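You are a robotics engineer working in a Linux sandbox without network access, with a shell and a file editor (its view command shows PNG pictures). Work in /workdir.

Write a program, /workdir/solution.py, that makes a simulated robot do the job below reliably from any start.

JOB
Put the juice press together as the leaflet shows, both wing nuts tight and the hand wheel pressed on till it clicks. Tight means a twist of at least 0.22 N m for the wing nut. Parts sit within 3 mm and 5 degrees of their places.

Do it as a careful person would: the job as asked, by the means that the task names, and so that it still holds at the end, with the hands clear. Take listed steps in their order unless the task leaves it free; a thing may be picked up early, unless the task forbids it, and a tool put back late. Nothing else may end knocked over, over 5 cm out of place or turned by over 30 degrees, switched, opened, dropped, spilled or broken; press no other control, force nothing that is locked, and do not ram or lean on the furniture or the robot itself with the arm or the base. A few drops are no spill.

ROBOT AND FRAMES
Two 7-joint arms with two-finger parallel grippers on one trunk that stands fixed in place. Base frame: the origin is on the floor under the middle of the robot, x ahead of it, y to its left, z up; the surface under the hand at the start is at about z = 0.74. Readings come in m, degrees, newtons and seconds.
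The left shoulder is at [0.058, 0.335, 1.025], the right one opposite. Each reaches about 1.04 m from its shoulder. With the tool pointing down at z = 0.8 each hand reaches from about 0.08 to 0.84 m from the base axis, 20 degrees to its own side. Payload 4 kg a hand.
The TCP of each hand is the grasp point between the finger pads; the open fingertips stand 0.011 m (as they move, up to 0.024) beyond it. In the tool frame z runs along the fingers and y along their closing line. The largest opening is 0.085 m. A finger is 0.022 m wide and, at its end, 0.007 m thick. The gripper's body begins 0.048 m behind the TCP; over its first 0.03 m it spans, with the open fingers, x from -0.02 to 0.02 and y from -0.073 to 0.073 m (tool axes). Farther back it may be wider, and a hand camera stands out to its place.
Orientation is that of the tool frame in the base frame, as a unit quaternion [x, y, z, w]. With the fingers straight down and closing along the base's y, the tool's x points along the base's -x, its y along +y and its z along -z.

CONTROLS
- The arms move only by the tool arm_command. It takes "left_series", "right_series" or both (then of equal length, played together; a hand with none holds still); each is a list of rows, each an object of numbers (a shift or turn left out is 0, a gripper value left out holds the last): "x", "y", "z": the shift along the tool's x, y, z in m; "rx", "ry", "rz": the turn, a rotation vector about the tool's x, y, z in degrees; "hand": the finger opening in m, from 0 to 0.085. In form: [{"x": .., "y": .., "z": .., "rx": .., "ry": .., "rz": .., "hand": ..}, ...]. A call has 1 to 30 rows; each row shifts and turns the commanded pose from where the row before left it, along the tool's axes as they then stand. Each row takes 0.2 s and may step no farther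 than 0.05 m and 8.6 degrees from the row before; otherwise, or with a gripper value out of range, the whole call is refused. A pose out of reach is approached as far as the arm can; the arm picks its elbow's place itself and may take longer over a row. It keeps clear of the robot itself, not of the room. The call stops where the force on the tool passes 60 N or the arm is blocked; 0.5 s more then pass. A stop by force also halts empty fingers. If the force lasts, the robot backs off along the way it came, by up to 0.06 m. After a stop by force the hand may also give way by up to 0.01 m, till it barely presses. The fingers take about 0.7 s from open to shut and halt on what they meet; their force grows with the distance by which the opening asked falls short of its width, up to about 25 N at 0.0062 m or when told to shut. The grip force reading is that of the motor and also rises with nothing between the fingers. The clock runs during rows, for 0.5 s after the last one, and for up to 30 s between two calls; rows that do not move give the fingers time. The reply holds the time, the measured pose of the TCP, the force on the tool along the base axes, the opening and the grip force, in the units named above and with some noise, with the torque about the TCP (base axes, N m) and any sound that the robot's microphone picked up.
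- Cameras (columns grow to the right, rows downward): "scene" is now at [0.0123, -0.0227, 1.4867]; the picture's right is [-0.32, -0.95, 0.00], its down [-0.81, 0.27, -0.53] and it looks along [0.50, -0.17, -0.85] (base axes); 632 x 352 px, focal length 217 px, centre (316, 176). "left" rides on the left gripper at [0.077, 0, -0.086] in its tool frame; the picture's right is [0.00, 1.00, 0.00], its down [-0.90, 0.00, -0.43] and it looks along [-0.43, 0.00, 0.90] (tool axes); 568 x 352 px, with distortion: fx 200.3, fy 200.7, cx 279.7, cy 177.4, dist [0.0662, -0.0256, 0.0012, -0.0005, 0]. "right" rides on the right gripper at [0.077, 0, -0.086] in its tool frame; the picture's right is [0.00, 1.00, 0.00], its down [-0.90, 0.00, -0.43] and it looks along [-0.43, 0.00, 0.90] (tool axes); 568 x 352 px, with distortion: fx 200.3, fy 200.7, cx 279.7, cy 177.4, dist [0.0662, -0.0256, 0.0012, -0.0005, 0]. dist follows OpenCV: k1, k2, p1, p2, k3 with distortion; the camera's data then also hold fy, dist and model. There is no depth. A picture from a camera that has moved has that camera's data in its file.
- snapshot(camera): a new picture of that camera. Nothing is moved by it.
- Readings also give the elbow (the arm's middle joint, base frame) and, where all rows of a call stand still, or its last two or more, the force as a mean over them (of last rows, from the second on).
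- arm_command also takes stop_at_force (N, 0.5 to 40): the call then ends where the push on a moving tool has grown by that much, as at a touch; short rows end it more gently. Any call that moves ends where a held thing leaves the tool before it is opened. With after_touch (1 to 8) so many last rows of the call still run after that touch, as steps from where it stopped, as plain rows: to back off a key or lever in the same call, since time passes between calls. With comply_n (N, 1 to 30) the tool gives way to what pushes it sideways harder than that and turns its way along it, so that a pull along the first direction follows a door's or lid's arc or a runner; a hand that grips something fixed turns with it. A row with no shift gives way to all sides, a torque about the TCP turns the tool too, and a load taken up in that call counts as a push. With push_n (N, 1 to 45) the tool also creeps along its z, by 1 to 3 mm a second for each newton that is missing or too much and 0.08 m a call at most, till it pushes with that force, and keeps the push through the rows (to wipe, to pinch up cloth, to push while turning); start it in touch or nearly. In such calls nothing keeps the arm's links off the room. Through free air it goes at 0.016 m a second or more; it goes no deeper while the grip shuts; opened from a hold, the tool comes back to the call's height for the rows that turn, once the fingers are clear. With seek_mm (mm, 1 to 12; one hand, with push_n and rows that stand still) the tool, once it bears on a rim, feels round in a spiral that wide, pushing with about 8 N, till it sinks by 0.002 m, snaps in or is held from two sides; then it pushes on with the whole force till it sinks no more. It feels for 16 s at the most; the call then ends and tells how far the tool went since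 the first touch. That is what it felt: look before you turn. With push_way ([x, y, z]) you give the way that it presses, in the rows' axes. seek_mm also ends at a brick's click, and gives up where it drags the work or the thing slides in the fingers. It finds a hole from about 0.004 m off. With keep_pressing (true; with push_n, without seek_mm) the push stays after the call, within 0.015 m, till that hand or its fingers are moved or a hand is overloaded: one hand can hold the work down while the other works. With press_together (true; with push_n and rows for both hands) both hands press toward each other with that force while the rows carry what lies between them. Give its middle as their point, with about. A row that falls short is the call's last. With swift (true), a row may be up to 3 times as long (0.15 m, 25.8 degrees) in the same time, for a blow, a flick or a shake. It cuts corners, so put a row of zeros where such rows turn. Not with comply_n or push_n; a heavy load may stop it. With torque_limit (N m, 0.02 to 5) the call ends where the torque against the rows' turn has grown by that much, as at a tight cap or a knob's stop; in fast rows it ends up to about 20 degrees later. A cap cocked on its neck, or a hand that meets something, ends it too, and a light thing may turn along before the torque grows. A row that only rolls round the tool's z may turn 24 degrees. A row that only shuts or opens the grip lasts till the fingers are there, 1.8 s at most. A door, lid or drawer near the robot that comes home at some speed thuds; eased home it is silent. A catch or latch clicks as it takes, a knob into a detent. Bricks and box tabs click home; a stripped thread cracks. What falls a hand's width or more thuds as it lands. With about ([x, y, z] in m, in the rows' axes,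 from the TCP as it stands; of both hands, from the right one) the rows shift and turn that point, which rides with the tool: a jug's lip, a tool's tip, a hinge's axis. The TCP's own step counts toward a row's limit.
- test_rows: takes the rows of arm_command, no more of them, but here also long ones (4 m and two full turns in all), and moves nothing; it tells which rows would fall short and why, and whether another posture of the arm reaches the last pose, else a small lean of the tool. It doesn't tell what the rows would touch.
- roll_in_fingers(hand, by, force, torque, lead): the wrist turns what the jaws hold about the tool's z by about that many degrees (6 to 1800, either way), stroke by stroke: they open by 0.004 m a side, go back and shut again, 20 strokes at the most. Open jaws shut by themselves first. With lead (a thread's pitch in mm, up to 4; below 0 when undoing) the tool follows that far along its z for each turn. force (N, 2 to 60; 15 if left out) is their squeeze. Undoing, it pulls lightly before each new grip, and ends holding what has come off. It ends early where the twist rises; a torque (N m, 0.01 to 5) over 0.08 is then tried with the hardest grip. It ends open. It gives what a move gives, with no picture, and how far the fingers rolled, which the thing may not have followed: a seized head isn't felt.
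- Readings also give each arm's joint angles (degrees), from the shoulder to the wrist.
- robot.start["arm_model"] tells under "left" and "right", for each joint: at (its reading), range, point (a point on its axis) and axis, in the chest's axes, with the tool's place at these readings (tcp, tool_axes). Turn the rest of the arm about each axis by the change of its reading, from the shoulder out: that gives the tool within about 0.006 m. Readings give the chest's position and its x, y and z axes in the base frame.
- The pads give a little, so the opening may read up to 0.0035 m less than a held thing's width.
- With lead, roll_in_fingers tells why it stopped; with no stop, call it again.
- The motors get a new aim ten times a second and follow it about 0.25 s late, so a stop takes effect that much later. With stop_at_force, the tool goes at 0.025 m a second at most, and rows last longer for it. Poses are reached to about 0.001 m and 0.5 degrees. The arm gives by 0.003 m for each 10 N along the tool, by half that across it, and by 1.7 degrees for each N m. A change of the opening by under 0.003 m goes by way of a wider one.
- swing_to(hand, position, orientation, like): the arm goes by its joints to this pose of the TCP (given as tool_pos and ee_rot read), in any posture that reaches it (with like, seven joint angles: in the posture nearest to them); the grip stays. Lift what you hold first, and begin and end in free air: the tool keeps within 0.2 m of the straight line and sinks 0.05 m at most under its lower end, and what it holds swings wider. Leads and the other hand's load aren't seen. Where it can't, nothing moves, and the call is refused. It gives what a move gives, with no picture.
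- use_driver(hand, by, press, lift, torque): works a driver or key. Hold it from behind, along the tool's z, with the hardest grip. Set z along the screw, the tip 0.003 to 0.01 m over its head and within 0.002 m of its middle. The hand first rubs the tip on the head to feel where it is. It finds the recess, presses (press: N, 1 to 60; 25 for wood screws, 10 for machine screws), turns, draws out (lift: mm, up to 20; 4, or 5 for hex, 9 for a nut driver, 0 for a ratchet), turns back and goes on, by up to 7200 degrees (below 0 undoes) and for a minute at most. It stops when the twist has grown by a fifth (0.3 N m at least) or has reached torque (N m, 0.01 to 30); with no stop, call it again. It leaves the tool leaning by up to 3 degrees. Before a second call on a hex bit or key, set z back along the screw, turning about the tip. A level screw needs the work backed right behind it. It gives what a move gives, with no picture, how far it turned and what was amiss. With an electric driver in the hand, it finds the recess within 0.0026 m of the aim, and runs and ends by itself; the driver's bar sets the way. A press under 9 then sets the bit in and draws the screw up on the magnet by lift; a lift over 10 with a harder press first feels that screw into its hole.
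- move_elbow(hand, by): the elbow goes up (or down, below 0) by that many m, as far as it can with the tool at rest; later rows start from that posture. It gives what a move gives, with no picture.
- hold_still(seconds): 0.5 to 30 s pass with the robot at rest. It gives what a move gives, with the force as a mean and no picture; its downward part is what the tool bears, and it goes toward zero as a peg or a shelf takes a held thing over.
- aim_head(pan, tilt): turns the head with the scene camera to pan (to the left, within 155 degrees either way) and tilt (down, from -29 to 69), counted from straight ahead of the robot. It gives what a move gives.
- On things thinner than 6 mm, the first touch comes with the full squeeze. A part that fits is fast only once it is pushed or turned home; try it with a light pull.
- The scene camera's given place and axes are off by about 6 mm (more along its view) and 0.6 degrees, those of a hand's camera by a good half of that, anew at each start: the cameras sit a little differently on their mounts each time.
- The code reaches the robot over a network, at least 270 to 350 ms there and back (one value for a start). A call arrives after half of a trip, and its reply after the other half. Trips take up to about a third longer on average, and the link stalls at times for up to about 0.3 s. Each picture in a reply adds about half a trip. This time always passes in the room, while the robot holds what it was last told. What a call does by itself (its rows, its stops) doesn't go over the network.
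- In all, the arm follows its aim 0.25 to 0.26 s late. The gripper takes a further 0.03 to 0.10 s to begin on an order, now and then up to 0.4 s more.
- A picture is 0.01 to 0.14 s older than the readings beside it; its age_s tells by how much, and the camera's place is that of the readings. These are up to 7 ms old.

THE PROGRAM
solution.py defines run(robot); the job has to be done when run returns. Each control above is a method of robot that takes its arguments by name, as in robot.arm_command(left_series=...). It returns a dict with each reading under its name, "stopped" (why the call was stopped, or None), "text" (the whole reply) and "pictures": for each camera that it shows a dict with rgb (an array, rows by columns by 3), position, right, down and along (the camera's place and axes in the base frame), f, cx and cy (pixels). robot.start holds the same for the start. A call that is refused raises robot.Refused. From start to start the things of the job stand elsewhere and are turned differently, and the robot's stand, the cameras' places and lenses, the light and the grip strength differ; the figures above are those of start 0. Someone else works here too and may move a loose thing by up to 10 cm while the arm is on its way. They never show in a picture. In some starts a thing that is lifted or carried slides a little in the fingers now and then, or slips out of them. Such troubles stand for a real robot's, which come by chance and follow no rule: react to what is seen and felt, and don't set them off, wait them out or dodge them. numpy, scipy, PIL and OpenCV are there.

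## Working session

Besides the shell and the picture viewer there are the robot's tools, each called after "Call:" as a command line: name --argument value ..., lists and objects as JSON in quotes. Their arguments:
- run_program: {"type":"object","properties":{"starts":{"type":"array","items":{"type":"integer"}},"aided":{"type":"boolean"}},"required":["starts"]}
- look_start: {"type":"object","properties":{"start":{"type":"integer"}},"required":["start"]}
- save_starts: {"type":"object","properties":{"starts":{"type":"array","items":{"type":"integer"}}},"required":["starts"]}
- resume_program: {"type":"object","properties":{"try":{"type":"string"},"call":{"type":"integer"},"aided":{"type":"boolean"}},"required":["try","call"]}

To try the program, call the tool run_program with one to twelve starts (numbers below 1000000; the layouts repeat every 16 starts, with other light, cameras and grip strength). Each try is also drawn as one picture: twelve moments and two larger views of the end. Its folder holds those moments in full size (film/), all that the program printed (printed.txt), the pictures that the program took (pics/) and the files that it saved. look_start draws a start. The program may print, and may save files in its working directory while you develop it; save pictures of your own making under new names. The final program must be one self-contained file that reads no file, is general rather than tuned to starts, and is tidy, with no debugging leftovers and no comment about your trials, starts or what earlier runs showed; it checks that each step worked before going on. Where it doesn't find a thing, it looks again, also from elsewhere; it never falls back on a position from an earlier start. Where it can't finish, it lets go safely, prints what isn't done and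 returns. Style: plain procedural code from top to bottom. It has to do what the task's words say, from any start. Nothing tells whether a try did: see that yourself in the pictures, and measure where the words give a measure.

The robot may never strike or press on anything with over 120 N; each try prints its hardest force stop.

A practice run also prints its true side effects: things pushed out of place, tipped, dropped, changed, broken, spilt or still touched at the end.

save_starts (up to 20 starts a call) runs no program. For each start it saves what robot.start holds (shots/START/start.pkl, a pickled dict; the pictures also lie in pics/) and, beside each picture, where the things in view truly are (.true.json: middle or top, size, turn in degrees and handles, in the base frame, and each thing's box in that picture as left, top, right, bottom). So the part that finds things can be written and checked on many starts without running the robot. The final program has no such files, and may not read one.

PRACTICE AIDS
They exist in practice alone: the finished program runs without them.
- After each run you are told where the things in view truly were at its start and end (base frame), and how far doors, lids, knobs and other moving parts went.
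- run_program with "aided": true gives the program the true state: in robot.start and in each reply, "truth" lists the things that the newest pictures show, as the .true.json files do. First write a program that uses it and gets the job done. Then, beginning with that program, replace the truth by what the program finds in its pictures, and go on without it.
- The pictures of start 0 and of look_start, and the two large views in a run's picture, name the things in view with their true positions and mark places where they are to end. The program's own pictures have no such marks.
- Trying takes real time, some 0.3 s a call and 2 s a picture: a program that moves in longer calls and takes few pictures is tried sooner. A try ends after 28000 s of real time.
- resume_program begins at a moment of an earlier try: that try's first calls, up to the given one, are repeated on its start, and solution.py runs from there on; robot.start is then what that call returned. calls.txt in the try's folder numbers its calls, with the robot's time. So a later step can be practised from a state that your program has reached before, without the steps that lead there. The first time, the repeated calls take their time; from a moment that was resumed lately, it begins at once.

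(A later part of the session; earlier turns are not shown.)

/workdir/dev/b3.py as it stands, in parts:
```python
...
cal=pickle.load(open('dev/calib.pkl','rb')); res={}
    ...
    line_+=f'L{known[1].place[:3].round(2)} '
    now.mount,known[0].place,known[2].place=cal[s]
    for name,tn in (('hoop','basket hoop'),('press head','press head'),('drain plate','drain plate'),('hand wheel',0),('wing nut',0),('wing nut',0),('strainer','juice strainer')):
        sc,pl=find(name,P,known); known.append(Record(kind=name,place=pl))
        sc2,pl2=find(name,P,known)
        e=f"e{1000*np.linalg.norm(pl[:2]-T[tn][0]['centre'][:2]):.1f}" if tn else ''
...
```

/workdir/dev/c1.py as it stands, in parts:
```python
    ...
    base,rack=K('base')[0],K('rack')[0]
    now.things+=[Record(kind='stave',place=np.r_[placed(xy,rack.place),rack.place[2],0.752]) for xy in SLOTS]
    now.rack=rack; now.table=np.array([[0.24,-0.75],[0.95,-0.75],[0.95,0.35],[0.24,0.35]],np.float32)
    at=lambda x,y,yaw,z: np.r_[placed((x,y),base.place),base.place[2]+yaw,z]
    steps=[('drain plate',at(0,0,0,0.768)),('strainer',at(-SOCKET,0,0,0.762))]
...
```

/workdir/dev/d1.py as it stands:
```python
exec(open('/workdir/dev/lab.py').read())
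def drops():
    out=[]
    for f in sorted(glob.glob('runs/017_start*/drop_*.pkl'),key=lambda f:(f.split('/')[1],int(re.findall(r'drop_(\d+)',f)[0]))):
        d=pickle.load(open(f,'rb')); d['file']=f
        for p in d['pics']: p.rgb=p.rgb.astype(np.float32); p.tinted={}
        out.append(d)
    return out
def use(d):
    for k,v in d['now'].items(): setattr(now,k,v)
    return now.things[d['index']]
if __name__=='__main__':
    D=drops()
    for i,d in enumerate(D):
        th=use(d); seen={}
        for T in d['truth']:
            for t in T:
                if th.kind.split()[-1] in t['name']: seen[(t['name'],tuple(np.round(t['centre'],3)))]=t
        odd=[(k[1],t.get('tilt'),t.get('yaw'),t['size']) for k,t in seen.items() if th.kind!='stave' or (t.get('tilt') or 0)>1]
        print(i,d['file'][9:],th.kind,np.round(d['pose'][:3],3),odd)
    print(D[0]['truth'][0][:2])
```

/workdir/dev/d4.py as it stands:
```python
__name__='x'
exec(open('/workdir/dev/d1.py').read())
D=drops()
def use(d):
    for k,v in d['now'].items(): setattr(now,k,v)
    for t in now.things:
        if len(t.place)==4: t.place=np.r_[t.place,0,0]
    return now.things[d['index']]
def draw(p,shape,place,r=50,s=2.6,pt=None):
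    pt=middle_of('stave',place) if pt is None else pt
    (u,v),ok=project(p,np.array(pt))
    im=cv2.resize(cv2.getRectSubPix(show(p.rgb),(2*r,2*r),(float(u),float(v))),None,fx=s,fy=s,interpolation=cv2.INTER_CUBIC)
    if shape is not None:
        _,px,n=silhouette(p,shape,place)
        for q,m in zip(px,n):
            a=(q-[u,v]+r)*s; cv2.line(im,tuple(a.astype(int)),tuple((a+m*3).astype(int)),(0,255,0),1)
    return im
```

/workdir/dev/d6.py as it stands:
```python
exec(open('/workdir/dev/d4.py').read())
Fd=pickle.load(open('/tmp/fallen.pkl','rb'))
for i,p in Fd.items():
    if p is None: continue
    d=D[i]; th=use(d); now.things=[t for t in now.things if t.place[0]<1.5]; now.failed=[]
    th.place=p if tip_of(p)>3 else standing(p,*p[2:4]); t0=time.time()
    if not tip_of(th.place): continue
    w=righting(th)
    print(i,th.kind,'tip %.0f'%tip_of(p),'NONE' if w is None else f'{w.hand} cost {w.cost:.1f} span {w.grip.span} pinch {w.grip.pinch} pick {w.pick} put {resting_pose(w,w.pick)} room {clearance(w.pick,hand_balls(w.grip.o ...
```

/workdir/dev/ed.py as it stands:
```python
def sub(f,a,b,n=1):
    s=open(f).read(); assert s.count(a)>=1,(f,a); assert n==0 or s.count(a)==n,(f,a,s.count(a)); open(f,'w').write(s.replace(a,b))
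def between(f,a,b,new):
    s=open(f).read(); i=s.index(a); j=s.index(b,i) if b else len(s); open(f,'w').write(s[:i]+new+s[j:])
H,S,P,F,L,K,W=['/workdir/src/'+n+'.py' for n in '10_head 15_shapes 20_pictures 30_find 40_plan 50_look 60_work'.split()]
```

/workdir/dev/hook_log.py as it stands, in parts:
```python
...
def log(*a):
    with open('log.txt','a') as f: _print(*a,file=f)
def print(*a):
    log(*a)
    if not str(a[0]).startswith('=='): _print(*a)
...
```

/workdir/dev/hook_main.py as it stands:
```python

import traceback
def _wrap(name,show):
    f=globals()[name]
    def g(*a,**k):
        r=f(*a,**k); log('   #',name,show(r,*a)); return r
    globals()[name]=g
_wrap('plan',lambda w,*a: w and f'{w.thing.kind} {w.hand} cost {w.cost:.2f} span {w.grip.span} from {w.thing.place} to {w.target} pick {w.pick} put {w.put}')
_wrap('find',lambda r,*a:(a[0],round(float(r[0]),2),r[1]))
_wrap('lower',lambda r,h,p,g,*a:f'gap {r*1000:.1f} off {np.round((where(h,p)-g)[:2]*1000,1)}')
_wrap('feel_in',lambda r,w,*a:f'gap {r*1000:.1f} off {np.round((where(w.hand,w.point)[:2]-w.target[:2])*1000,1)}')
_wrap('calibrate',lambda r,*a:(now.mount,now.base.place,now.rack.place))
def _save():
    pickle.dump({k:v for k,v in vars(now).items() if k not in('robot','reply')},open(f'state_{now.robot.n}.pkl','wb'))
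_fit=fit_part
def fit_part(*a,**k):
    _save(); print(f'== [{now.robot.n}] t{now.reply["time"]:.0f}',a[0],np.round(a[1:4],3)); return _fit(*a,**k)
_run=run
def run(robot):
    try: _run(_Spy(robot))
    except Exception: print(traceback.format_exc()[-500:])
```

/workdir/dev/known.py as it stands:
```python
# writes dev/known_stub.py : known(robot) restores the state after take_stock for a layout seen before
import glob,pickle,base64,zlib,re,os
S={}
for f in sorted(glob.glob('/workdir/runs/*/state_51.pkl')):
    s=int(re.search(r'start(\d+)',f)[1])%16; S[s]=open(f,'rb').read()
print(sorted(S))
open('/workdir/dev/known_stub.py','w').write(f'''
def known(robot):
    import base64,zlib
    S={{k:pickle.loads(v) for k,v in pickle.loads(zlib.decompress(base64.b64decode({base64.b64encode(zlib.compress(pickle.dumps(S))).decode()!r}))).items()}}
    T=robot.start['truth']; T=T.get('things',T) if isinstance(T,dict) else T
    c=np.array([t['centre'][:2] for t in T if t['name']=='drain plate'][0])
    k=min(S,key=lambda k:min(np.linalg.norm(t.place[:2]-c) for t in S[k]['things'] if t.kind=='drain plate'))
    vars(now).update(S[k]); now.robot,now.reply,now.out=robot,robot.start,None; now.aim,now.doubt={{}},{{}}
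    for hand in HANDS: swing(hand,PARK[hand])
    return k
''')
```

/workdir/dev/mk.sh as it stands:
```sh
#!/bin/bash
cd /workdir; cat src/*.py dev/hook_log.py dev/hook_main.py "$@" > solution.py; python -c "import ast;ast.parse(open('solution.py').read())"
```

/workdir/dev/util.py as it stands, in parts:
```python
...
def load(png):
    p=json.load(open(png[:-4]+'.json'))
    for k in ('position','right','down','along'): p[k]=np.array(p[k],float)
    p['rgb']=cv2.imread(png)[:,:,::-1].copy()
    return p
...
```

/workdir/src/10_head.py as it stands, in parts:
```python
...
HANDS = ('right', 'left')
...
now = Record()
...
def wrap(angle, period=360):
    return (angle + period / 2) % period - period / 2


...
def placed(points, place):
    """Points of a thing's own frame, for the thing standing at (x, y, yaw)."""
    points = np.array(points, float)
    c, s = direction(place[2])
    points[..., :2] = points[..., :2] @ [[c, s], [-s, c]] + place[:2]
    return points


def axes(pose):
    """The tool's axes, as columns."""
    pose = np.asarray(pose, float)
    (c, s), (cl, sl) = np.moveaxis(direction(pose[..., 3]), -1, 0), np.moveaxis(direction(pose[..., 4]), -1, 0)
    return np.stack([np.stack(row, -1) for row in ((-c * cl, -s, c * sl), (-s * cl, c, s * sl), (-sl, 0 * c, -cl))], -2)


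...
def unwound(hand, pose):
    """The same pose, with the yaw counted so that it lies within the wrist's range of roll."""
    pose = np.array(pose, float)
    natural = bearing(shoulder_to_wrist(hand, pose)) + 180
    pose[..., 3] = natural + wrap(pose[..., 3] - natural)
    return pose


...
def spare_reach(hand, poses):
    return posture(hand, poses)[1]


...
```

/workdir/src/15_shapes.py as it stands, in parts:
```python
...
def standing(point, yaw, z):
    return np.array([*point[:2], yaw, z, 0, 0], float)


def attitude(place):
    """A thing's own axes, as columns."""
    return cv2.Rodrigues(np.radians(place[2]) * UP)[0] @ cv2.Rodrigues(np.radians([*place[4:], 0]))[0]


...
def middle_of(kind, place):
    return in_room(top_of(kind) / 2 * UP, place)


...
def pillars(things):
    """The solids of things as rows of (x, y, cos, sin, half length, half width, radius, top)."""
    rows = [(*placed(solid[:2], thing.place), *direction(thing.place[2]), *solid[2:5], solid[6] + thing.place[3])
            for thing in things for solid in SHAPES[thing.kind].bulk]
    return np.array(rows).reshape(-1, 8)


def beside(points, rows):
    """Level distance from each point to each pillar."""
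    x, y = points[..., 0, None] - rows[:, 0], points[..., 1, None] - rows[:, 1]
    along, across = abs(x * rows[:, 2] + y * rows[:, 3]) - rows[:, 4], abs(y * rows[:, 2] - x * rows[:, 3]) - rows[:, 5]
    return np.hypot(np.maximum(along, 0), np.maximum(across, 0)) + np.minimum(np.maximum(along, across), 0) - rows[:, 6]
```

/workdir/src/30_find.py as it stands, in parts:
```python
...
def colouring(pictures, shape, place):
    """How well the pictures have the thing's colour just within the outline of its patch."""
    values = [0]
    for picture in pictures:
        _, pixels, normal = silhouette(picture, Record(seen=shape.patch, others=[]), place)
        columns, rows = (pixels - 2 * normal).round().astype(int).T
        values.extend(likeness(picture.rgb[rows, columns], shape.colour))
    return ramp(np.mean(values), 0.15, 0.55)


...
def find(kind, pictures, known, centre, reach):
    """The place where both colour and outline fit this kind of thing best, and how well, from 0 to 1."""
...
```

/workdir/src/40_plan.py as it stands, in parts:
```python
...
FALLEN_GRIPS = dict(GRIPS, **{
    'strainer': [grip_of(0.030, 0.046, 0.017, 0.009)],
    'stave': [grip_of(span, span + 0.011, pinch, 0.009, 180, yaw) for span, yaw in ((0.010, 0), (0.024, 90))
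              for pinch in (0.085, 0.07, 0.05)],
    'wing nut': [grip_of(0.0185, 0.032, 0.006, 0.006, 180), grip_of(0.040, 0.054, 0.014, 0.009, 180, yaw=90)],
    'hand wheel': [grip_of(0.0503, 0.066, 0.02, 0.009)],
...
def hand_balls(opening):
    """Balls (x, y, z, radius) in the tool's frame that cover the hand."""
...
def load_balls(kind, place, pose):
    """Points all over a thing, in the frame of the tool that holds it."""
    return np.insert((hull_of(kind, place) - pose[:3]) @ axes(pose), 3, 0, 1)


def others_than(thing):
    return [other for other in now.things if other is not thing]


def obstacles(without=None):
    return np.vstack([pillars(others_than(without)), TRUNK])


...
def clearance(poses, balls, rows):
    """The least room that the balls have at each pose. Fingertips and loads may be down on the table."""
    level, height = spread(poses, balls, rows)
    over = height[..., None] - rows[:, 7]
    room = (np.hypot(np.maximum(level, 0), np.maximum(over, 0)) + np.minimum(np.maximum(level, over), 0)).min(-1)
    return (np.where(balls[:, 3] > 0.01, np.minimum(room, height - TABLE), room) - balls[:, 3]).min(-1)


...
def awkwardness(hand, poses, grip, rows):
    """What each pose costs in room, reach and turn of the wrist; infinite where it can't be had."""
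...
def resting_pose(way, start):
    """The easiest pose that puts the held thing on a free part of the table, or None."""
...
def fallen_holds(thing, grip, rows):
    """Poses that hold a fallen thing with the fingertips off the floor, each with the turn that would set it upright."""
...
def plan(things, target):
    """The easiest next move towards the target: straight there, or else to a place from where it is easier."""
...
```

```bash
cd /workdir; cat > dev/d7.py <<'E'
exec(open('/workdir/dev/d4.py').read())
Fd=pickle.load(open('/tmp/fallen.pkl','rb'))
for i in [int(a) for a in sys.argv[1:]]:
    p=Fd[i]
    d=D[i]; th=use(d); now.things=[t for t in now.things if t.place[0]<1.5]; now.failed=[]
    th.place=p
    print('#####',i,th.kind,p,middle_of(th.kind,p),'axis',attitude(p)[:,2])
    rows=obstacles(th)
    print(' nearest things',sorted([(round(float(beside(middle_of(th.kind,p),pillars([t])).min()),3),t.kind) for t in others_than(th)])[:4])
    for hand,grip in product(HANDS,FALLEN_GRIPS[th.kind]):
        for poses,tip in fallen_holds(th,grip,rows):
            poses=unwound(hand,poses)
            print(hand,grip.span,'tip %.0f yaw %.0f'%(tip,poses[0,3]),'spare',spare_reach(hand,poses).round(3),'room',clearance(poses,hand_balls(grip.opening),rows).round(3),'z',poses[:,2].round(3))
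E
python dev/d7.py 7 11 20 14 2>&1 | cut -c1-260
```

```text
##### 7 hand wheel [  0.403   -0.4883  -7.3439   0.766    0.     180.    ] [ 0.403  -0.4883  0.753 ] axis [ 0. -0. -1.]
 nearest things [(0.086, 'press head'), (0.104, 'base'), (0.187, 'stave'), (0.274, 'leaflet')]
right 0.0503 tip 180 yaw -7 spare [-0.037 -0.038 -0.037 -0.03  -0.01  -0.006 -0.017] room [-0.044 -0.029 -0.016  0.011  0.038  0.043  0.038] z [0.761 0.764 0.765 0.765 0.763 0.765 0.765]
right 0.0503 tip 180 yaw -22 spare [-0.058 -0.058 -0.058 -0.057 -0.055 -0.048 -0.046] room [-0.041 -0.027 -0.019  0.009  0.038  0.043  0.038] z [0.761 0.764 0.765 0.765 0.763 0.765 0.765]
right 0.0503 tip 180 yaw 323 spare [-0.041 -0.042 -0.041 -0.036 -0.02  -0.007 -0.019] room [-0.041 -0.028 -0.019  0.009  0.038  0.043  0.038] z [0.761 0.764 0.765 0.765 0.763 0.765 0.765]
right 0.0503 tip 180 yaw 308 spare [-0.023 -0.024 -0.021 -0.009  0.025  0.002 -0.006] room [-0.036 -0.023 -0.015  0.011  0.039  0.043  0.038] z [0.761 0.764 0.765 0.765 0.763 0.765 0.765]
right 0.0503 tip 180 yaw 293 spare [-0.01  -0.009 -0.002  0.017  0.046  0.015  0.013] room [-0.022 -0.011 -0.     0.018  0.04   0.043  0.038] z [0.761 0.764 0.765 0.765 0.763 0.765 0.765]
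right 0.0503 tip 180 yaw 278 spare [-0.004  0.001  0.014  0.042  0.046  0.031  0.035] room [-0.017 -0.008  0.005  0.02   0.031  0.019  0.02 ] z [0.761 0.764 0.765 0.765 0.763 0.765 0.765]
right 0.0503 tip -180 yaw 263 spare [-0.005  0.005  0.025  0.066  0.046  0.047  0.058] room [ 0.     0.001  0.009  0.018  0.024 -0.001 -0.011] z [0.761 0.764 0.765 0.765 0.763 0.765 0.765]
right 0.0503 tip -180 yaw 248 spare [-0.014  0.001  0.029  0.067  0.046  0.064  0.082] room [ 0.011  0.016  0.017  0.019  0.016 -0.007 -0.042] z [0.761 0.764 0.765 0.765 0.763 0.765 0.765]
right 0.0503 tip -180 yaw 233 spare [-0.036 -0.016  0.023  0.051  0.046  0.079  0.104] room [ 0.011  0.031  0.027  0.024  0.016 -0.007 -0.041] z [0.761 0.764 0.765 0.765 0.763 0.765 0.765]
right 0.0503 tip -180 yaw 218 spare [-0.047 -0.05   0.     0.035  0.046  0.092  0.123] room [ 0.011  0.033  0.04   0.032  0.025 -0.001 -0.012] z [0.761 0.764 0.765 0.765 0.763 0.765 0.765]
right 0.0503 tip -180 yaw 203 spare [ 0.005 -0.024 -0.039  0.019  0.046  0.102  0.14 ] room [ 0.011  0.033  0.04   0.043  0.016 -0.004 -0.016] z [0.761 0.764 0.765 0.765 0.763 0.765 0.765]
right 0.0503 tip -180 yaw 188 spare [-0.016 -0.02  -0.047  0.005  0.046  0.109  0.148] room [ 0.011  0.033  0.04   0.043  0.012 -0.018 -0.039] z [0.761 0.764 0.765 0.765 0.763 0.765 0.765]
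right 0.0503 tip -180 yaw 173 spare [-0.048 -0.046 -0.04  -0.006  0.046  0.113  0.14 ] room [ 0.011  0.033  0.04   0.04   0.008 -0.019 -0.03 ] z [0.761 0.764 0.765 0.765 0.763 0.765 0.765]
right 0.0503 tip -180 yaw 158 spare [-0.088 -0.059 -0.058 -0.046  0.046  0.115  0.137] room [ 0.011  0.033  0.04   0.037  0.006 -0.019 -0.023] z [0.761 0.764 0.765 0.765 0.763 0.765 0.765]
right 0.0503 tip -180 yaw 143 spare [-0.053 -0.05  -0.042 -0.007  0.046  0.114  0.139] room [ 0.011  0.033  0.04   0.038  0.006 -0.019 -0.023] z [0.761 0.764 0.765 0.765 0.763 0.765 0.765]
right 0.0503 tip -180 yaw 128 spare [-0.024 -0.026 -0.043  0.002  0.046  0.11   0.146] room [ 0.011  0.033  0.04   0.04   0.008 -0.019 -0.022] z [0.761 0.764 0.765 0.765 0.763 0.765 0.765]
right 0.0503 tip -180 yaw 113 spare [ 0.012 -0.014 -0.048  0.015  0.046  0.104  0.143] room [ 0.011  0.03   0.038  0.043  0.015 -0.001  0.005] z [0.761 0.764 0.765 0.765 0.763 0.765 0.765]
right 0.0503 tip -180 yaw 98 spare [-0.037 -0.059 -0.007  0.031  0.046  0.095  0.127] room [0.009 0.02  0.032 0.042 0.03  0.02  0.005] z [0.761 0.764 0.765 0.765 0.763 0.765 0.765]
right 0.0503 tip -180 yaw 83 spare [-0.042 -0.022  0.02   0.047  0.046  0.082  0.108] room [-0.012  0.002  0.005  0.031  0.024  0.018  0.009] z [0.761 0.764 0.765 0.765 0.763 0.765 0.765]
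right 0.0503 tip 180 yaw 68 spare [-0.018 -0.002  0.029  0.064  0.046  0.067  0.086] room [-0.039 -0.029 -0.017  0.023  0.021  0.019  0.017] z [0.761 0.764 0.765 0.765 0.763 0.765 0.765]
right 0.0503 tip 180 yaw 53 spare [-0.006  0.005  0.026  0.071  0.046  0.051  0.064] room [-0.038 -0.03  -0.017  0.019  0.021  0.024  0.027] z [0.761 0.764 0.765 0.765 0.763 0.765 0.765]
right 0.0503 tip 180 yaw 38 spare [-0.003  0.002  0.016  0.047  0.046  0.035  0.04 ] room [-0.013 -0.001  0.004  0.018  0.025  0.032  0.038] z [0.761 0.764 0.765 0.765 0.763 0.765 0.765]
right 0.0503 tip 180 yaw 23 spare [-0.008 -0.007  0.002  0.022  0.046  0.019  0.018] room [-0.026 -0.014  0.004  0.02   0.032  0.043  0.038] z [0.761 0.764 0.765 0.765 0.763 0.765 0.765]
right 0.0503 tip 180 yaw 8 spare [-0.02  -0.021 -0.016 -0.004  0.035  0.005 -0.002] room [-0.044 -0.025 -0.006  0.017  0.041  0.043  0.038] z [0.761 0.764 0.765 0.765 0.763 0.765 0.765]
left 0.0503 tip 180 yaw -7 spare [-0.338 -0.299 -0.256 -0.211 -0.167 -0.128 -0.097] room [-0.044 -0.029 -0.016  0.011  0.038  0.043  0.038] z [0.761 0.764 0.765 0.765 0.763 0.765 0.765]
left 0.0503 tip 180 yaw -22 spare [-0.385 -0.339 -0.286 -0.227 -0.167 -0.11  -0.06 ] room [-0.041 -0.027 -0.019  0.009  0.038  0.043  0.038] z [0.761 0.764 0.765 0.765 0.763 0.765 0.765]
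left 0.0503 tip 180 yaw -37 spare [-0.42  -0.369 -0.308 -0.239 -0.167 -0.096 -0.031] room [-0.041 -0.028 -0.019  0.009  0.038  0.043  0.038] z [0.761 0.764 0.765 0.765 0.763 0.765 0.765]
left 0.0503 tip 180 yaw -52 spare [-0.441 -0.387 -0.321 -0.247 -0.167 -0.087 -0.012] room [-0.036 -0.023 -0.015  0.011  0.039  0.043  0.038] z [0.761 0.764 0.765 0.765 0.763 0.765 0.765]
left 0.0503 tip 180 yaw 293 spare [-0.449 -0.393 -0.326 -0.249 -0.167 -0.083 -0.06 ] room [-0.022 -0.011 -0.     0.018  0.04   0.043  0.038] z [0.761 0.764 0.765 0.765 0.763 0.765 0.765]
left 0.0503 tip 180 yaw 278 spare [-0.441 -0.387 -0.321 -0.247 -0.167 -0.087 -0.012] room [-0.017 -0.008  0.005  0.02   0.031  0.019  0.02 ] z [0.761 0.764 0.765 0.765 0.763 0.765 0.765]
left 0.0503 tip -180 yaw 263 spare [-0.42  -0.369 -0.308 -0.239 -0.167 -0.096 -0.031] room [ 0.     0.001  0.009  0.018  0.024 -0.001 -0.011] z [0.761 0.764 0.765 0.765 0.763 0.765 0.765]
left 0.0503 tip -180 yaw 248 spare [-0.385 -0.339 -0.285 -0.227 -0.167 -0.11  -0.061] room [ 0.011  0.016  0.017  0.019  0.016 -0.007 -0.042] z [0.761 0.764 0.765 0.765 0.763 0.765 0.765]
left 0.0503 tip -180 yaw 233 spare [-0.338 -0.299 -0.256 -0.211 -0.167 -0.128 -0.097] room [ 0.011  0.031  0.027  0.024  0.016 -0.007 -0.041] z [0.761 0.764 0.765 0.765 0.763 0.765 0.765]
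left 0.0503 tip -180 yaw 218 spare [-0.28  -0.25  -0.22  -0.191 -0.167 -0.149 -0.138] room [ 0.011  0.033  0.04   0.032  0.025 -0.001 -0.012] z [0.761 0.764 0.765 0.765 0.763 0.765 0.765]
left 0.0503 tip -180 yaw 203 spare [-0.214 -0.195 -0.18  -0.17  -0.167 -0.17  -0.18 ] room [ 0.011  0.033  0.04   0.043  0.016 -0.004 -0.016] z [0.761 0.764 0.765 0.765 0.763 0.765 0.765]
left 0.0503 tip -180 yaw 188 spare [-0.143 -0.136 -0.138 -0.148 -0.167 -0.191 -0.22 ] room [ 0.011  0.033  0.04   0.043  0.012 -0.018 -0.039] z [0.761 0.764 0.765 0.765 0.763 0.765 0.765]
left 0.0503 tip -180 yaw 173 spare [-0.071 -0.077 -0.097 -0.128 -0.167 -0.211 -0.256] room [ 0.011  0.033  0.04   0.04   0.008 -0.019 -0.03 ] z [0.761 0.764 0.765 0.765 0.763 0.765 0.765]
left 0.0503 tip -180 yaw 158 spare [-0.004 -0.023 -0.06  -0.11  -0.167 -0.227 -0.286] room [ 0.011  0.033  0.04   0.037  0.006 -0.019 -0.023] z [0.761 0.764 0.765 0.765 0.763 0.765 0.765]
left 0.0503 tip -180 yaw 143 spare [ 0.052  0.021 -0.031 -0.096 -0.167 -0.239 -0.308] room [ 0.011  0.033  0.04   0.038  0.006 -0.019 -0.023] z [0.761 0.764 0.765 0.765 0.763 0.765 0.765]
left 0.0503 tip -180 yaw 128 spare [ 0.043  0.04  -0.012 -0.087 -0.167 -0.247 -0.321] room [ 0.011  0.033  0.04   0.04   0.008 -0.019 -0.022] z [0.761 0.764 0.765 0.765 0.763 0.765 0.765]
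left 0.0503 tip -180 yaw 113 spare [-0.059  0.013 -0.005 -0.083 -0.167 -0.249 -0.326] room [ 0.011  0.03   0.038  0.043  0.015 -0.001  0.005] z [0.761 0.764 0.765 0.765 0.763 0.765 0.765]
left 0.0503 tip -180 yaw 98 spare [ 0.044  0.041 -0.012 -0.087 -0.167 -0.247 -0.321] room [0.009 0.02  0.032 0.042 0.03  0.02  0.005] z [0.761 0.764 0.765 0.765 0.763 0.765 0.765]
left 0.0503 tip -180 yaw 83 spare [ 0.051  0.02  -0.031 -0.096 -0.167 -0.239 -0.308] room [-0.012  0.002  0.005  0.031  0.024  0.018  0.009] z [0.761 0.764 0.765 0.765 0.763 0.765 0.765]
left 0.0503 tip 180 yaw 68 spare [-0.005 -0.024 -0.061 -0.11  -0.167 -0.227 -0.285] room [-0.039 -0.029 -0.017  0.023  0.021  0.019  0.017] z [0.761 0.764 0.765 0.765 0.763 0.765 0.765]
left 0.0503 tip 180 yaw 53 spare [-0.072 -0.078 -0.097 -0.128 -0.167 -0.211 -0.256] room [-0.038 -0.03  -0.017  0.019  0.021  0.024  0.027] z [0.761 0.764 0.765 0.765 0.763 0.765 0.765]
left 0.0503 tip 180 yaw 38 spare [-0.144 -0.137 -0.138 -0.149 -0.167 -0.191 -0.22 ] room [-0.013 -0.001  0.004  0.018  0.025  0.032  0.038] z [0.761 0.764 0.765 0.765 0.763 0.765 0.765]
left 0.0503 tip 180 yaw 23 spare [-0.215 -0.195 -0.18  -0.17  -0.167 -0.17  -0.18 ] room [-0.026 -0.014  0.004  0.02   0.032  0.043  0.038] z [0.761 0.764 0.765 0.765 0.763 0.765 0.765]
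left 0.0503 tip 180 yaw 8 spare [-0.28  -0.25  -0.22  -0.191 -0.167 -0.148 -0.138] room [-0.044 -0.025 -0.006  0.017  0.041  0.043  0.038] z [0.761 0.764 0.765 0.765 0.763 0.765 0.765]
##### 11 strainer [ 0.4622  0.0079 46.7344  0.7507  0.     76.    ] [0.4735 0.0199 0.7548] axis [0.665  0.7066 0.2419]
 nearest things [(0.062, 'rack'), (0.077, 'stave'), (0.08, 'stave'), (0.084, 'stave')]
right 0.03 tip 76 yaw 47 spare [-0.106 -0.05  -0.046 -0.046 -0.041 -0.032 -0.027] room [-0.045 -0.033 -0.015  0.003  0.021  0.033  0.034] z [0.763 0.766 0.767 0.769 0.769 0.769 0.767]
right 0.03 tip -76 yaw 227 spare [-0.047 -0.06  -0.02   0.032  0.114  0.096  0.02 ] room [ 0.012  0.032  0.034  0.023 -0.005 -0.028 -0.029] z [0.763 0.766 0.767 0.769 0.769 0.769 0.767]
left 0.03 tip 76 yaw 47 spare [0.045 0.056 0.081 0.123 0.103 0.107 0.132] room [-0.045 -0.033 -0.015  0.003  0.021  0.033  0.034] z [0.763 0.766 0.767 0.769 0.769 0.769 0.767]
left 0.03 tip -76 yaw 227 spare [0.034 0.055 0.092 0.107 0.103 0.123 0.156] room [ 0.012  0.032  0.034  0.023 -0.005 -0.028 -0.029] z [0.763 0.766 0.767 0.769 0.769 0.769 0.767]
##### 20 wing nut [  0.6753  -0.0286 115.2774   0.7492  90.       0.    ] [ 0.6839 -0.0245  0.7492] axis [0.9043 0.427  0.    ]
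 nearest things [(0.039, 'rack'), (0.096, 'stave'), (0.131, 'stave'), (0.136, 'base')]
right 0.04 tip -90 yaw 205 spare [-0.059 -0.054  0.007  0.098  0.022 -0.061 -0.137] room [-0.003  0.008  0.017  0.021  0.02   0.02   0.02 ] z [0.762 0.765 0.766 0.766 0.765 0.766 0.766]
right 0.04 tip 90 yaw 385 spare [-0.261 -0.205 -0.137 -0.061 -0.057 -0.055 -0.05 ] room [0.012 0.021 0.02  0.02  0.02  0.021 0.006] z [0.762 0.765 0.766 0.766 0.765 0.766 0.766]
left 0.04 tip -90 yaw 205 spare [ 0.084  0.104  0.082  0.046  0.001 -0.049 -0.101] room [-0.003  0.008  0.017  0.021  0.02   0.02   0.02 ] z [0.762 0.765 0.766 0.766 0.765 0.766 0.766]
left 0.04 tip 90 yaw 25 spare [-0.193 -0.15  -0.101 -0.049  0.001  0.046  0.082] room [0.012 0.021 0.02  0.02  0.02  0.021 0.006] z [0.762 0.765 0.766 0.766 0.765 0.766 0.766]
##### 14 stave [  0.558   -0.1185 154.3127   0.7568  90.       0.    ] [ 0.5796 -0.0734  0.7568] axis [0.4335 0.9012 0.    ]
 nearest things [(-0.005, 'rack'), (0.051, 'base'), (0.052, 'stave'), (0.063, 'stave')]
right 0.024 tip -90 yaw 244 spare [-0.029  0.032  0.05   0.082  0.112  0.044 -0.022] room [-0.023 -0.03  -0.022 -0.005 -0.022 -0.023 -0.033] z [0.773 0.776 0.778 0.778 0.777 0.778 0.778]
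right 0.024 tip 90 yaw 64 spare [-0.134 -0.082 -0.022  0.029  0.047  0.068  0.05 ] room [-0.037 -0.045 -0.033 -0.023 -0.022 -0.033 -0.022] z [0.773 0.776 0.778 0.778 0.777 0.778 0.778]
right 0.024 tip 90 yaw 244 spare [-0.048  0.002  0.051  0.066  0.12   0.102  0.038] room [-0.025 -0.014 -0.032 -0.027 -0.008 -0.021 -0.025] z [0.767 0.767 0.77  0.778 0.777 0.775 0.771]
right 0.024 tip -90 yaw 64 spare [-0.072 -0.032  0.026  0.032  0.06   0.066  0.051] room [-0.041 -0.029 -0.01  -0.011 -0.027 -0.027 -0.021] z [0.764 0.767 0.771 0.775 0.777 0.778 0.77 ]
right 0.024 tip -90 yaw 244 spare [-0.033  0.026  0.05   0.078  0.124  0.056 -0.009] room [-0.027 -0.04  -0.027 -0.004 -0.01  -0.024 -0.032] z [0.773 0.776 0.778 0.778 0.777 0.778 0.778]
right 0.024 tip 90 yaw 64 spare [-0.12  -0.069 -0.009  0.029  0.05   0.072  0.05 ] room [-0.044 -0.039 -0.032 -0.024 -0.013 -0.039 -0.027] z [0.773 0.776 0.778 0.778 0.777 0.778 0.778]
right 0.024 tip 90 yaw 244 spare [-0.042  0.009  0.05   0.068  0.125  0.09   0.025] room [-0.018 -0.017 -0.03  -0.026 -0.009 -0.022 -0.034] z [0.773 0.771 0.774 0.776 0.777 0.778 0.778]
right 0.024 tip -90 yaw 64 spare [-0.085 -0.035  0.025  0.032  0.057  0.068  0.05 ] room [-0.046 -0.027 -0.017 -0.015 -0.03  -0.026 -0.027] z [0.773 0.776 0.778 0.778 0.777 0.776 0.774]
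right 0.024 tip -90 yaw 244 spare [-0.038  0.019  0.05   0.073  0.132  0.073  0.008] room [-0.019 -0.026 -0.027 -0.016 -0.007 -0.031 -0.024] z [0.773 0.776 0.778 0.778 0.777 0.778 0.778]
right 0.024 tip 90 yaw 64 spare [-0.102 -0.051  0.008  0.03   0.053  0.073  0.05 ] room [-0.039 -0.034 -0.024 -0.013 -0.022 -0.019 -0.027] z [0.773 0.776 0.778 0.778 0.777 0.778 0.778]
right 0.024 tip 90 yaw 244 spare [-0.038  0.019  0.05   0.073  0.132  0.073  0.008] room [-0.019 -0.026 -0.027 -0.016 -0.007 -0.031 -0.024] z [0.773 0.776 0.778 0.778 0.777 0.778 0.778]
right 0.024 tip -90 yaw 64 spare [-0.102 -0.051  0.008  0.03   0.053  0.073  0.05 ] room [-0.039 -0.034 -0.024 -0.013 -0.022 -0.019 -0.027] z [0.773 0.776 0.778 0.778 0.777 0.778 0.778]
left 0.024 tip -90 yaw 244 spare [-0.033 -0.003  0.026  0.05   0.068  0.078  0.077] room [-0.023 -0.03  -0.022 -0.005 -0.022 -0.023 -0.033] z [0.773 0.776 0.778 0.778 0.777 0.778 0.778]
left 0.024 tip 90 yaw 64 spare [0.05  0.068 0.077 0.078 0.068 0.05  0.026] room [-0.037 -0.045 -0.033 -0.023 -0.022 -0.033 -0.022] z [0.773 0.776 0.778 0.778 0.777 0.778 0.778]
left 0.024 tip 90 yaw 244 spare [-0.072 -0.038 -0.004  0.028  0.054  0.072  0.08 ] room [-0.025 -0.014 -0.032 -0.027 -0.008 -0.021 -0.025] z [0.767 0.767 0.77  0.778 0.777 0.775 0.771]
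left 0.024 tip -90 yaw 64 spare [ 0.063  0.077  0.08   0.072  0.054  0.028 -0.004] room [-0.041 -0.029 -0.01  -0.011 -0.027 -0.027 -0.021] z [0.764 0.767 0.771 0.775 0.777 0.778 0.77 ]
left 0.024 tip -90 yaw 244 spare [-0.041 -0.01   0.02   0.046  0.066  0.077  0.078] room [-0.027 -0.04  -0.027 -0.004 -0.01  -0.024 -0.032] z [0.773 0.776 0.778 0.778 0.777 0.778 0.778]
left 0.024 tip 90 yaw 64 spare [0.054 0.07  0.078 0.077 0.066 0.046 0.02 ] room [-0.044 -0.039 -0.032 -0.024 -0.013 -0.039 -0.027] z [0.773 0.776 0.778 0.778 0.777 0.778 0.778]
left 0.024 tip 90 yaw 244 spare [-0.063 -0.03   0.003  0.033  0.057  0.073  0.08 ] room [-0.018 -0.017 -0.03  -0.026 -0.009 -0.022 -0.034] z [0.773 0.771 0.774 0.776 0.777 0.778 0.778]
left 0.024 tip -90 yaw 64 spare [0.062 0.076 0.08  0.073 0.057 0.033 0.003] room [-0.046 -0.027 -0.017 -0.015 -0.03  -0.026 -0.027] z [0.773 0.776 0.778 0.778 0.777 0.776 0.774]
left 0.024 tip -90 yaw 244 spare [-0.052 -0.019  0.012  0.04   0.062  0.075  0.079] room [-0.019 -0.026 -0.027 -0.016 -0.007 -0.031 -0.024] z [0.773 0.776 0.778 0.778 0.777 0.778 0.778]
left 0.024 tip 90 yaw 64 spare [0.058 0.073 0.079 0.075 0.062 0.04  0.012] room [-0.039 -0.034 -0.024 -0.013 -0.022 -0.019 -0.027] z [0.773 0.776 0.778 0.778 0.777 0.778 0.778]
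left 0.024 tip 90 yaw 244 spare [-0.052 -0.019  0.012  0.04   0.062  0.075  0.079] room [-0.019 -0.026 -0.027 -0.016 -0.007 -0.031 -0.024] z [0.773 0.776 0.778 0.778 0.777 0.778 0.778]
left 0.024 tip -90 yaw 64 spare [0.058 0.073 0.079 0.075 0.062 0.04  0.012] room [-0.039 -0.034 -0.024 -0.013 -0.022 -0.019 -0.027] z [0.773 0.776 0.778 0.778 0.777 0.778 0.778]
```

```bash
cd /workdir; cat > /tmp/e.py <<'E'
exec(open('/workdir/dev/ed.py').read())
between(L,'def righting(thing):','def plan(','''def off_the_table(way):
    """Whether the hand, at the way's lean, stays clear of the table when its load stands on it."""
    balls, up = hand_balls(way.grip.opening), axes([0, 0, 0, 0, way.lean])[2]
    return (balls[:, :3] @ up - balls[:, 3])[balls[:, 3] > 0.01].min() > (way.load[:, :3] @ up).min() + 0.003


def righting(thing):
    """The easiest way to set a fallen thing on the table: upright, or as nearly so as a hand can turn it at once."""
    rows, ways = obstacles(thing), []
    for hand, grip in product(HANDS, FALLEN_GRIPS[thing.kind]):
        for poses, tip in fallen_holds(thing, grip, rows):
            poses = unwound(hand, poses)
            costs = awkwardness(hand, poses, grip, rows) + 40 * abs(grip.pinch - 0.07)
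            for cost, pose in zip(costs[costs < np.inf], poses[costs < np.inf]):
                load = load_balls(thing.kind, thing.place, pose)
                for lean in (pose[4] + tip, pose[4], *(() if thing.kind == 'stave' else (-60, -45, -30, 30, 45))):
                    tilt = abs(wrap(pose[4] + tip - lean))
                    ways.append(Record(cost=cost + (lean / 30) ** 2 + min((tilt / 10) ** 2, 15 + tilt / 5), thing=thing, hand=hand,
                                       grip=grip, pick=pose, lean=lean, target=None, rows=rows, load=load))
    ways = [way for way in sorted(ways, key=lambda way: way.cost) if -100 < way.lean < 65 and off_the_table(way)]
    return next((way for way in ways[:30] if resting_pose(way, way.pick) is not None), None)


''')
E
python /tmp/e.py; sed -i 's/put {resting_pose(w,w.pick)}/put {resting_pose(w,w.pick).round(2)}/; s/pick {w.pick} /pick {w.pick.round(2)} /' dev/d6.py; python dev/d6.py | cut -c1-230
```

```text
2 stave tip 90 right cost 6.8 span 0.024 pinch 0.07 pick [  0.58  -0.17   0.77 162.7   15.  ] put [  0.7    0.08   0.81 270.   -75.  ] room [0.0206] low 0.0017 ov 0.008 0.1s
4 stave tip 111 right cost 5.6 span 0.024 pinch 0.085 pick [ 0.35 -0.37  0.79 72.67 15.  ] put [  0.54  -0.61   0.83 210.   -53.64] room [0.0073] low 0.0213 ov 0.022 0.1s
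6 hoop tip 36 right cost 3.5 span 0.022 pinch 0.009 pick [  0.55  -0.29   0.85 215.06  15.  ] put [  0.71  -0.1    0.77 150.   -20.86] room [0.0257] low 0.0875 ov 0.054 0.1s
7 hand wheel tip 180 right cost 41.4 span 0.0503 pinch 0.02 pick [ 0.4  -0.49  0.76 67.66 30.  ] put [  0.54  -0.61   0.77 240.   -60.  ] room [0.0168] low 0.0012 ov 0.025 0.1s
8 wing nut tip 90 left cost 15.5 span 0.04 pinch 0.014 pick [  0.48  -0.16   0.8   47.86 -60.  ] put [ 0.35 -0.16  0.77 60.   30.  ] room [0.0018] low 0.0422 ov 0.021 0.1s
11 strainer tip 76 left cost 10.0 span 0.03 pinch 0.017 pick [  0.48   0.02   0.77  46.73 -15.  ] put [ 0.45  0.04  0.77 90.   45.  ] room [0.0032] low 0.0033 ov 0.026 0.1s
13 stave tip 90 right cost 10.1 span 0.024 pinch 0.085 pick [  0.79  -0.17   0.77 247.16 -30.  ] put [  0.74  -0.23   0.83 300.    60.  ] room [0.0015] low 0.0012 ov 0.008 0.1s
14 stave tip 90 NONE 0.0s
16 stave tip 90 left cost 7.4 span 0.024 pinch 0.085 pick [  0.5   -0.01   0.77 106.07 -30.  ] put [ 0.44 -0.02  0.83 60.   60.  ] room [0.0079] low 0.0012 ov 0.008 0.1s
18 hand wheel tip 52 right cost 4.3 span 0.0503 pinch 0.02 pick [  0.37  -0.54   0.77  77.44 -15.  ] put [  0.45  -0.55   0.77 150.    30.  ] room [0.0525] low 0.0109 ov 0.035 0.1s
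20 wing nut tip 90 right cost 15.9 span 0.04 pinch 0.014 pick [  0.69  -0.02   0.76 205.28   0.  ] put [  0.74  -0.01   0.76 240.   -60.  ] room [0.0202] low 0.0025 ov 0.016 0.1s
22 strainer tip 76 left cost 9.3 span 0.03 pinch 0.017 pick [ 0.43  0.03  0.77 53.16 15.  ] put [  0.65   0.12   0.77  90.   -60.  ] room [0.0027] low 0.0084 ov 0.021 0.0s
23 stave tip 90 right cost 6.4 span 0.01 pinch 0.07 pick [  0.37  -0.01   0.77 181.09 -30.  ] put [  0.34   0.01   0.82 300.    60.  ] room [0.021] low 0.0012 ov 0.022 0.1s
25 stave tip 90 NONE 0.0s
26 stave tip 90 right cost 8.0 span 0.024 pinch 0.085 pick [  0.46   0.01   0.77 148.82 -30.  ] put [  0.34   0.02   0.83 300.    60.  ] room [0.0064] low 0.0012 ov 0.008 0.1s
27 stave tip 90 left cost 10.3 span 0.01 pinch 0.085 pick [ 0.49  0.09  0.78 76.13 15.  ] put [  0.65   0.12   0.83  90.   -75.  ] room [0.0021] low 0.0123 ov 0.023 0.1s
30 wing nut tip 90 left cost 8.6 span 0.04 pinch 0.014 pick [ 0.24 -0.24  0.77 28.52 30.  ] put [  0.28  -0.25   0.76 180.   -60.  ] room [0.039] low 0.0012 ov 0.017 0.2s
```

```bash
cd /workdir; python - <<'E'
exec(open('/workdir/dev/ed.py').read())
f='/workdir/dev/hook_main.py'
sub(f,"pick {w.pick} put {w.put}')","pick {w.pick} put {getattr(w,\"put\",w.lean)}')")
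sub(f,"def _save():","""_wrap('find_fallen',lambda r,*a:(a[0],round(float(r[0]),2),r[1],r[1] is not None and middle_of(a[0],r[1])))
_lf=look_for
def look_for(thing,point,likely):
    print(f'look_for {thing.kind} [{now.robot.n}] t{now.reply["time"]:.0f}',point); _save(); _lf(thing,point,likely); log('   # found',thing.place)
def _save():""")
f='/workdir/dev/known.py'
sub(f,"    for hand in HANDS: swing","    now.failed=[]\n    for t in now.things: t.place=np.r_[t.place,0,0][:6]\n    for hand in HANDS: swing")
f='/workdir/dev/b3.py'
sub(f,"find(name,P,known); known","find(name,P,known,*WHOLE_TABLE); known")
sub(f,"sc2,pl2=find(name,P,known)","sc2,pl2=find(name,P,known,*WHOLE_TABLE)")
sub(f,"now.mount,known[0].place,known[2].place=cal[s]","now.mount,known[0].place,known[2].place=cal[s]\n    for t in known: t.place=np.r_[t.place,0,0][:6]")
f='/workdir/dev/c1.py'
sub(f,"np.r_[placed(xy,rack.place),rack.place[2],0.752]","standing(placed(xy,rack.place),rack.place[2],0.752)")
sub(f,"np.r_[placed((x,y),base.place),base.place[2]+yaw,z]","np.r_[placed((x,y),base.place),base.place[2]+yaw,z,0,0]; now.failed=[]")
E
python dev/known.py; cp dev/world.pkl dev/world_old.pkl; time python dev/b3.py 2>&1 | cut -c1-250
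```

```text
[0, 2, 5, 11, 13]
 0 L[  0.68  -0.39 356.  ] hoop 0.89/0.07 e0.2 |  head 0.63/0.10 e0.5 0.1 | plate 0.78/0.11 e0.2 | wheel 0.78/0.17  | g nut 0.70/0.58  | g nut 0.58/0.07  | ainer 0.88/0.33 e0.9 |  23
 2 L[  0.64  -0.19 356.  ] hoop 0.83/0.07 e0.6 |  head 0.66/0.14 e0.5 -0.2 | plate 0.77/0.08 e1.0 | wheel 0.78/0.18  | g nut 0.78/0.61  | g nut 0.61/0.00  | ainer 0.80/0.28 e0.3 |  21
 3 L[  0.71  -0.24 356.  ] hoop 0.78/0.09 e1.1 |  head 0.68/0.09 e0.8 0.3 | plate 0.77/0.08 e1.5 | wheel 0.76/0.18  | g nut 0.65/0.57  | g nut 0.57/0.06  | ainer 0.86/0.46 e0.8 |  23
 4 L[ 0.8 -0.2  4. ] hoop 0.84/0.10 e1.8 |  head 0.55/0.10 e1.2 0.3 | plate 0.79/0.06 e1.5 | wheel 0.77/0.15  | g nut 0.76/0.62  | g nut 0.62/0.00  | ainer 0.84/0.34 e1.0 |  20
 5 L[  0.8   -0.15 352.  ] hoop 0.86/0.10 e1.4 |  head 0.64/0.12 e0.6 0.2 | plate 0.84/0.07 e1.0 | wheel 0.76/0.19  | g nut 0.79/0.75  | g nut 0.75/0.08  | ainer 0.93/0.37 e1.4 |  22
 6 L[  0.75  -0.15 352.  ] hoop 0.86/0.08 e0.4 |  head 0.82/0.11 e1.5 0.2 | plate 0.81/0.05 e1.1 | wheel 0.72/0.19  | g nut 0.64/0.58  | g nut 0.58/0.05  | ainer 0.88/0.35 e0.6 |  21
 7 L[  0.66  -0.17 344.  ] hoop 0.79/0.11 e0.7 |  head 0.74/0.09 e0.8 -0.5 | plate 0.82/0.09 e0.6 | wheel 0.73/0.28  | g nut 0.57/0.49  | g nut 0.49/0.04  | ainer 0.85/0.44 e0.6 |  20
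 8 L[ 0.71 -0.32  4.  ] hoop 0.87/0.13 e1.6 |  head 0.67/0.11 e1.0 -0.1 | plate 0.82/0.09 e1.4 | wheel 0.77/0.19  | g nut 0.64/0.60  | g nut 0.60/0.11  | ainer 0.93/0.38 e0.9 |  22
 9 L[  0.71  -0.01 348.  ] hoop 0.87/0.08 e0.9 |  head 0.61/0.11 e1.2 -0.2 | plate 0.76/0.06 e0.5 | wheel 0.77/0.19  | g nut 0.77/0.77  | g nut 0.77/0.07  | ainer 0.89/0.32 e0.6 |  24
10 L[ 0.8 -0.3  0. ] hoop 0.85/0.08 e0.7 |  head 0.54/0.11 e0.5 0.2 | plate 0.81/0.07 e1.4 | wheel 0.76/0.20  | g nut 0.74/0.56  | g nut 0.56/0.08  | ainer 0.90/0.42 e0.4 |  25
11 L[ 0.71 -0.28  4.  ] hoop 0.85/0.08 e1.3 |  head 0.63/0.14 e0.9 -0.4 | plate 0.46/0.09 e0.8 | wheel 0.76/0.18  | g nut 0.81/0.67  | g nut 0.67/0.07  | ainer 0.92/0.39 e1.2 |  25
12 L[ 0.65 -0.36  8.  ] hoop 0.86/0.07 e0.9 |  head 0.60/0.10 e0.6 -0.4 | plate 0.54/0.09 e1.5 | wheel 0.75/0.13  | g nut 0.68/0.66  | g nut 0.66/0.00  | ainer 0.92/0.44 e0.8 |  25
13 L[ 0.82 -0.36  0.  ] hoop 0.79/0.08 e1.1 |  head 0.56/0.11 e2.0 -0.2 | plate 0.81/0.08 e1.2 | wheel 0.77/0.14  | g nut 0.58/0.56  | g nut 0.56/0.00  | ainer 0.94/0.37 e1.5 |  23
14 L[ 0.71 -0.22  4.  ] hoop 0.84/0.07 e1.1 |  head 0.59/0.12 e0.7 0.4 | plate 0.85/0.09 e0.8 | wheel 0.76/0.19  | g nut 0.56/0.54  | g nut 0.54/0.04  | ainer 0.85/0.41 e1.3 |  23
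15 L[  0.72  -0.1  356.  ] hoop 0.88/0.10 e2.0 |  head 0.72/0.11 e2.1 -0.0 | plate 0.75/0.08 e1.8 | wheel 0.78/0.16  | g nut 0.68/0.62  | g nut 0.62/0.06  | ainer 0.93/0.39 e1.3 |  25
real	5m43.307s
user	5m31.259s
sys	0m22.210s
```

```bash
cd /workdir; time timeout 100 python dev/c1.py 3 9 10 2>&1 | cut -c1-330; sed -i 's/ramp(np.mean(values), 0.15, 0.55)/ramp(np.mean(values), 0.12, 0.5)/' src/30_find.py; dev/mk.sh
```

```text
 3 plateR0/11 ainerL0/8 Re8/6 Re-8/6 R0/10 R0/10 R0/10 R0/10 R0/10 L0/10 R0/10 L0/10 L0/10 L0/10 hoopR0/14  headR0/36 g nutR0/8 g nutL0/8 wheelR0/21  2
 9 plateR0/11 ainerL0/8 Re8/6 Le8/6 R0/10 R0/10 R0/10 R0/10 R0/10 L0/10 L-8/9 L0/10 L0/10 L0/10 hoopR0/14  headR0/36 g nutR0/13 RELAYw0.4> g nutR0/8 g nutL8/6 RELAYw1.7> g nutL0/8 wheelR0/21  13
10 plateR0/11 ainerL0/8 Re8/6 Re-8/6 R0/10 R0/10 R0/10 R0/10 R-8/9 L-8/9 R-8/9 L-8/9 L0/19 RELAY0.2> R-8/9 L-8/9 hoopR0/14  headR-8/7 g nutR0/8 g nutR0/8 wheelR0/21  6
real	0m21.265s
user	0m21.215s
sys	0m0.243s
```

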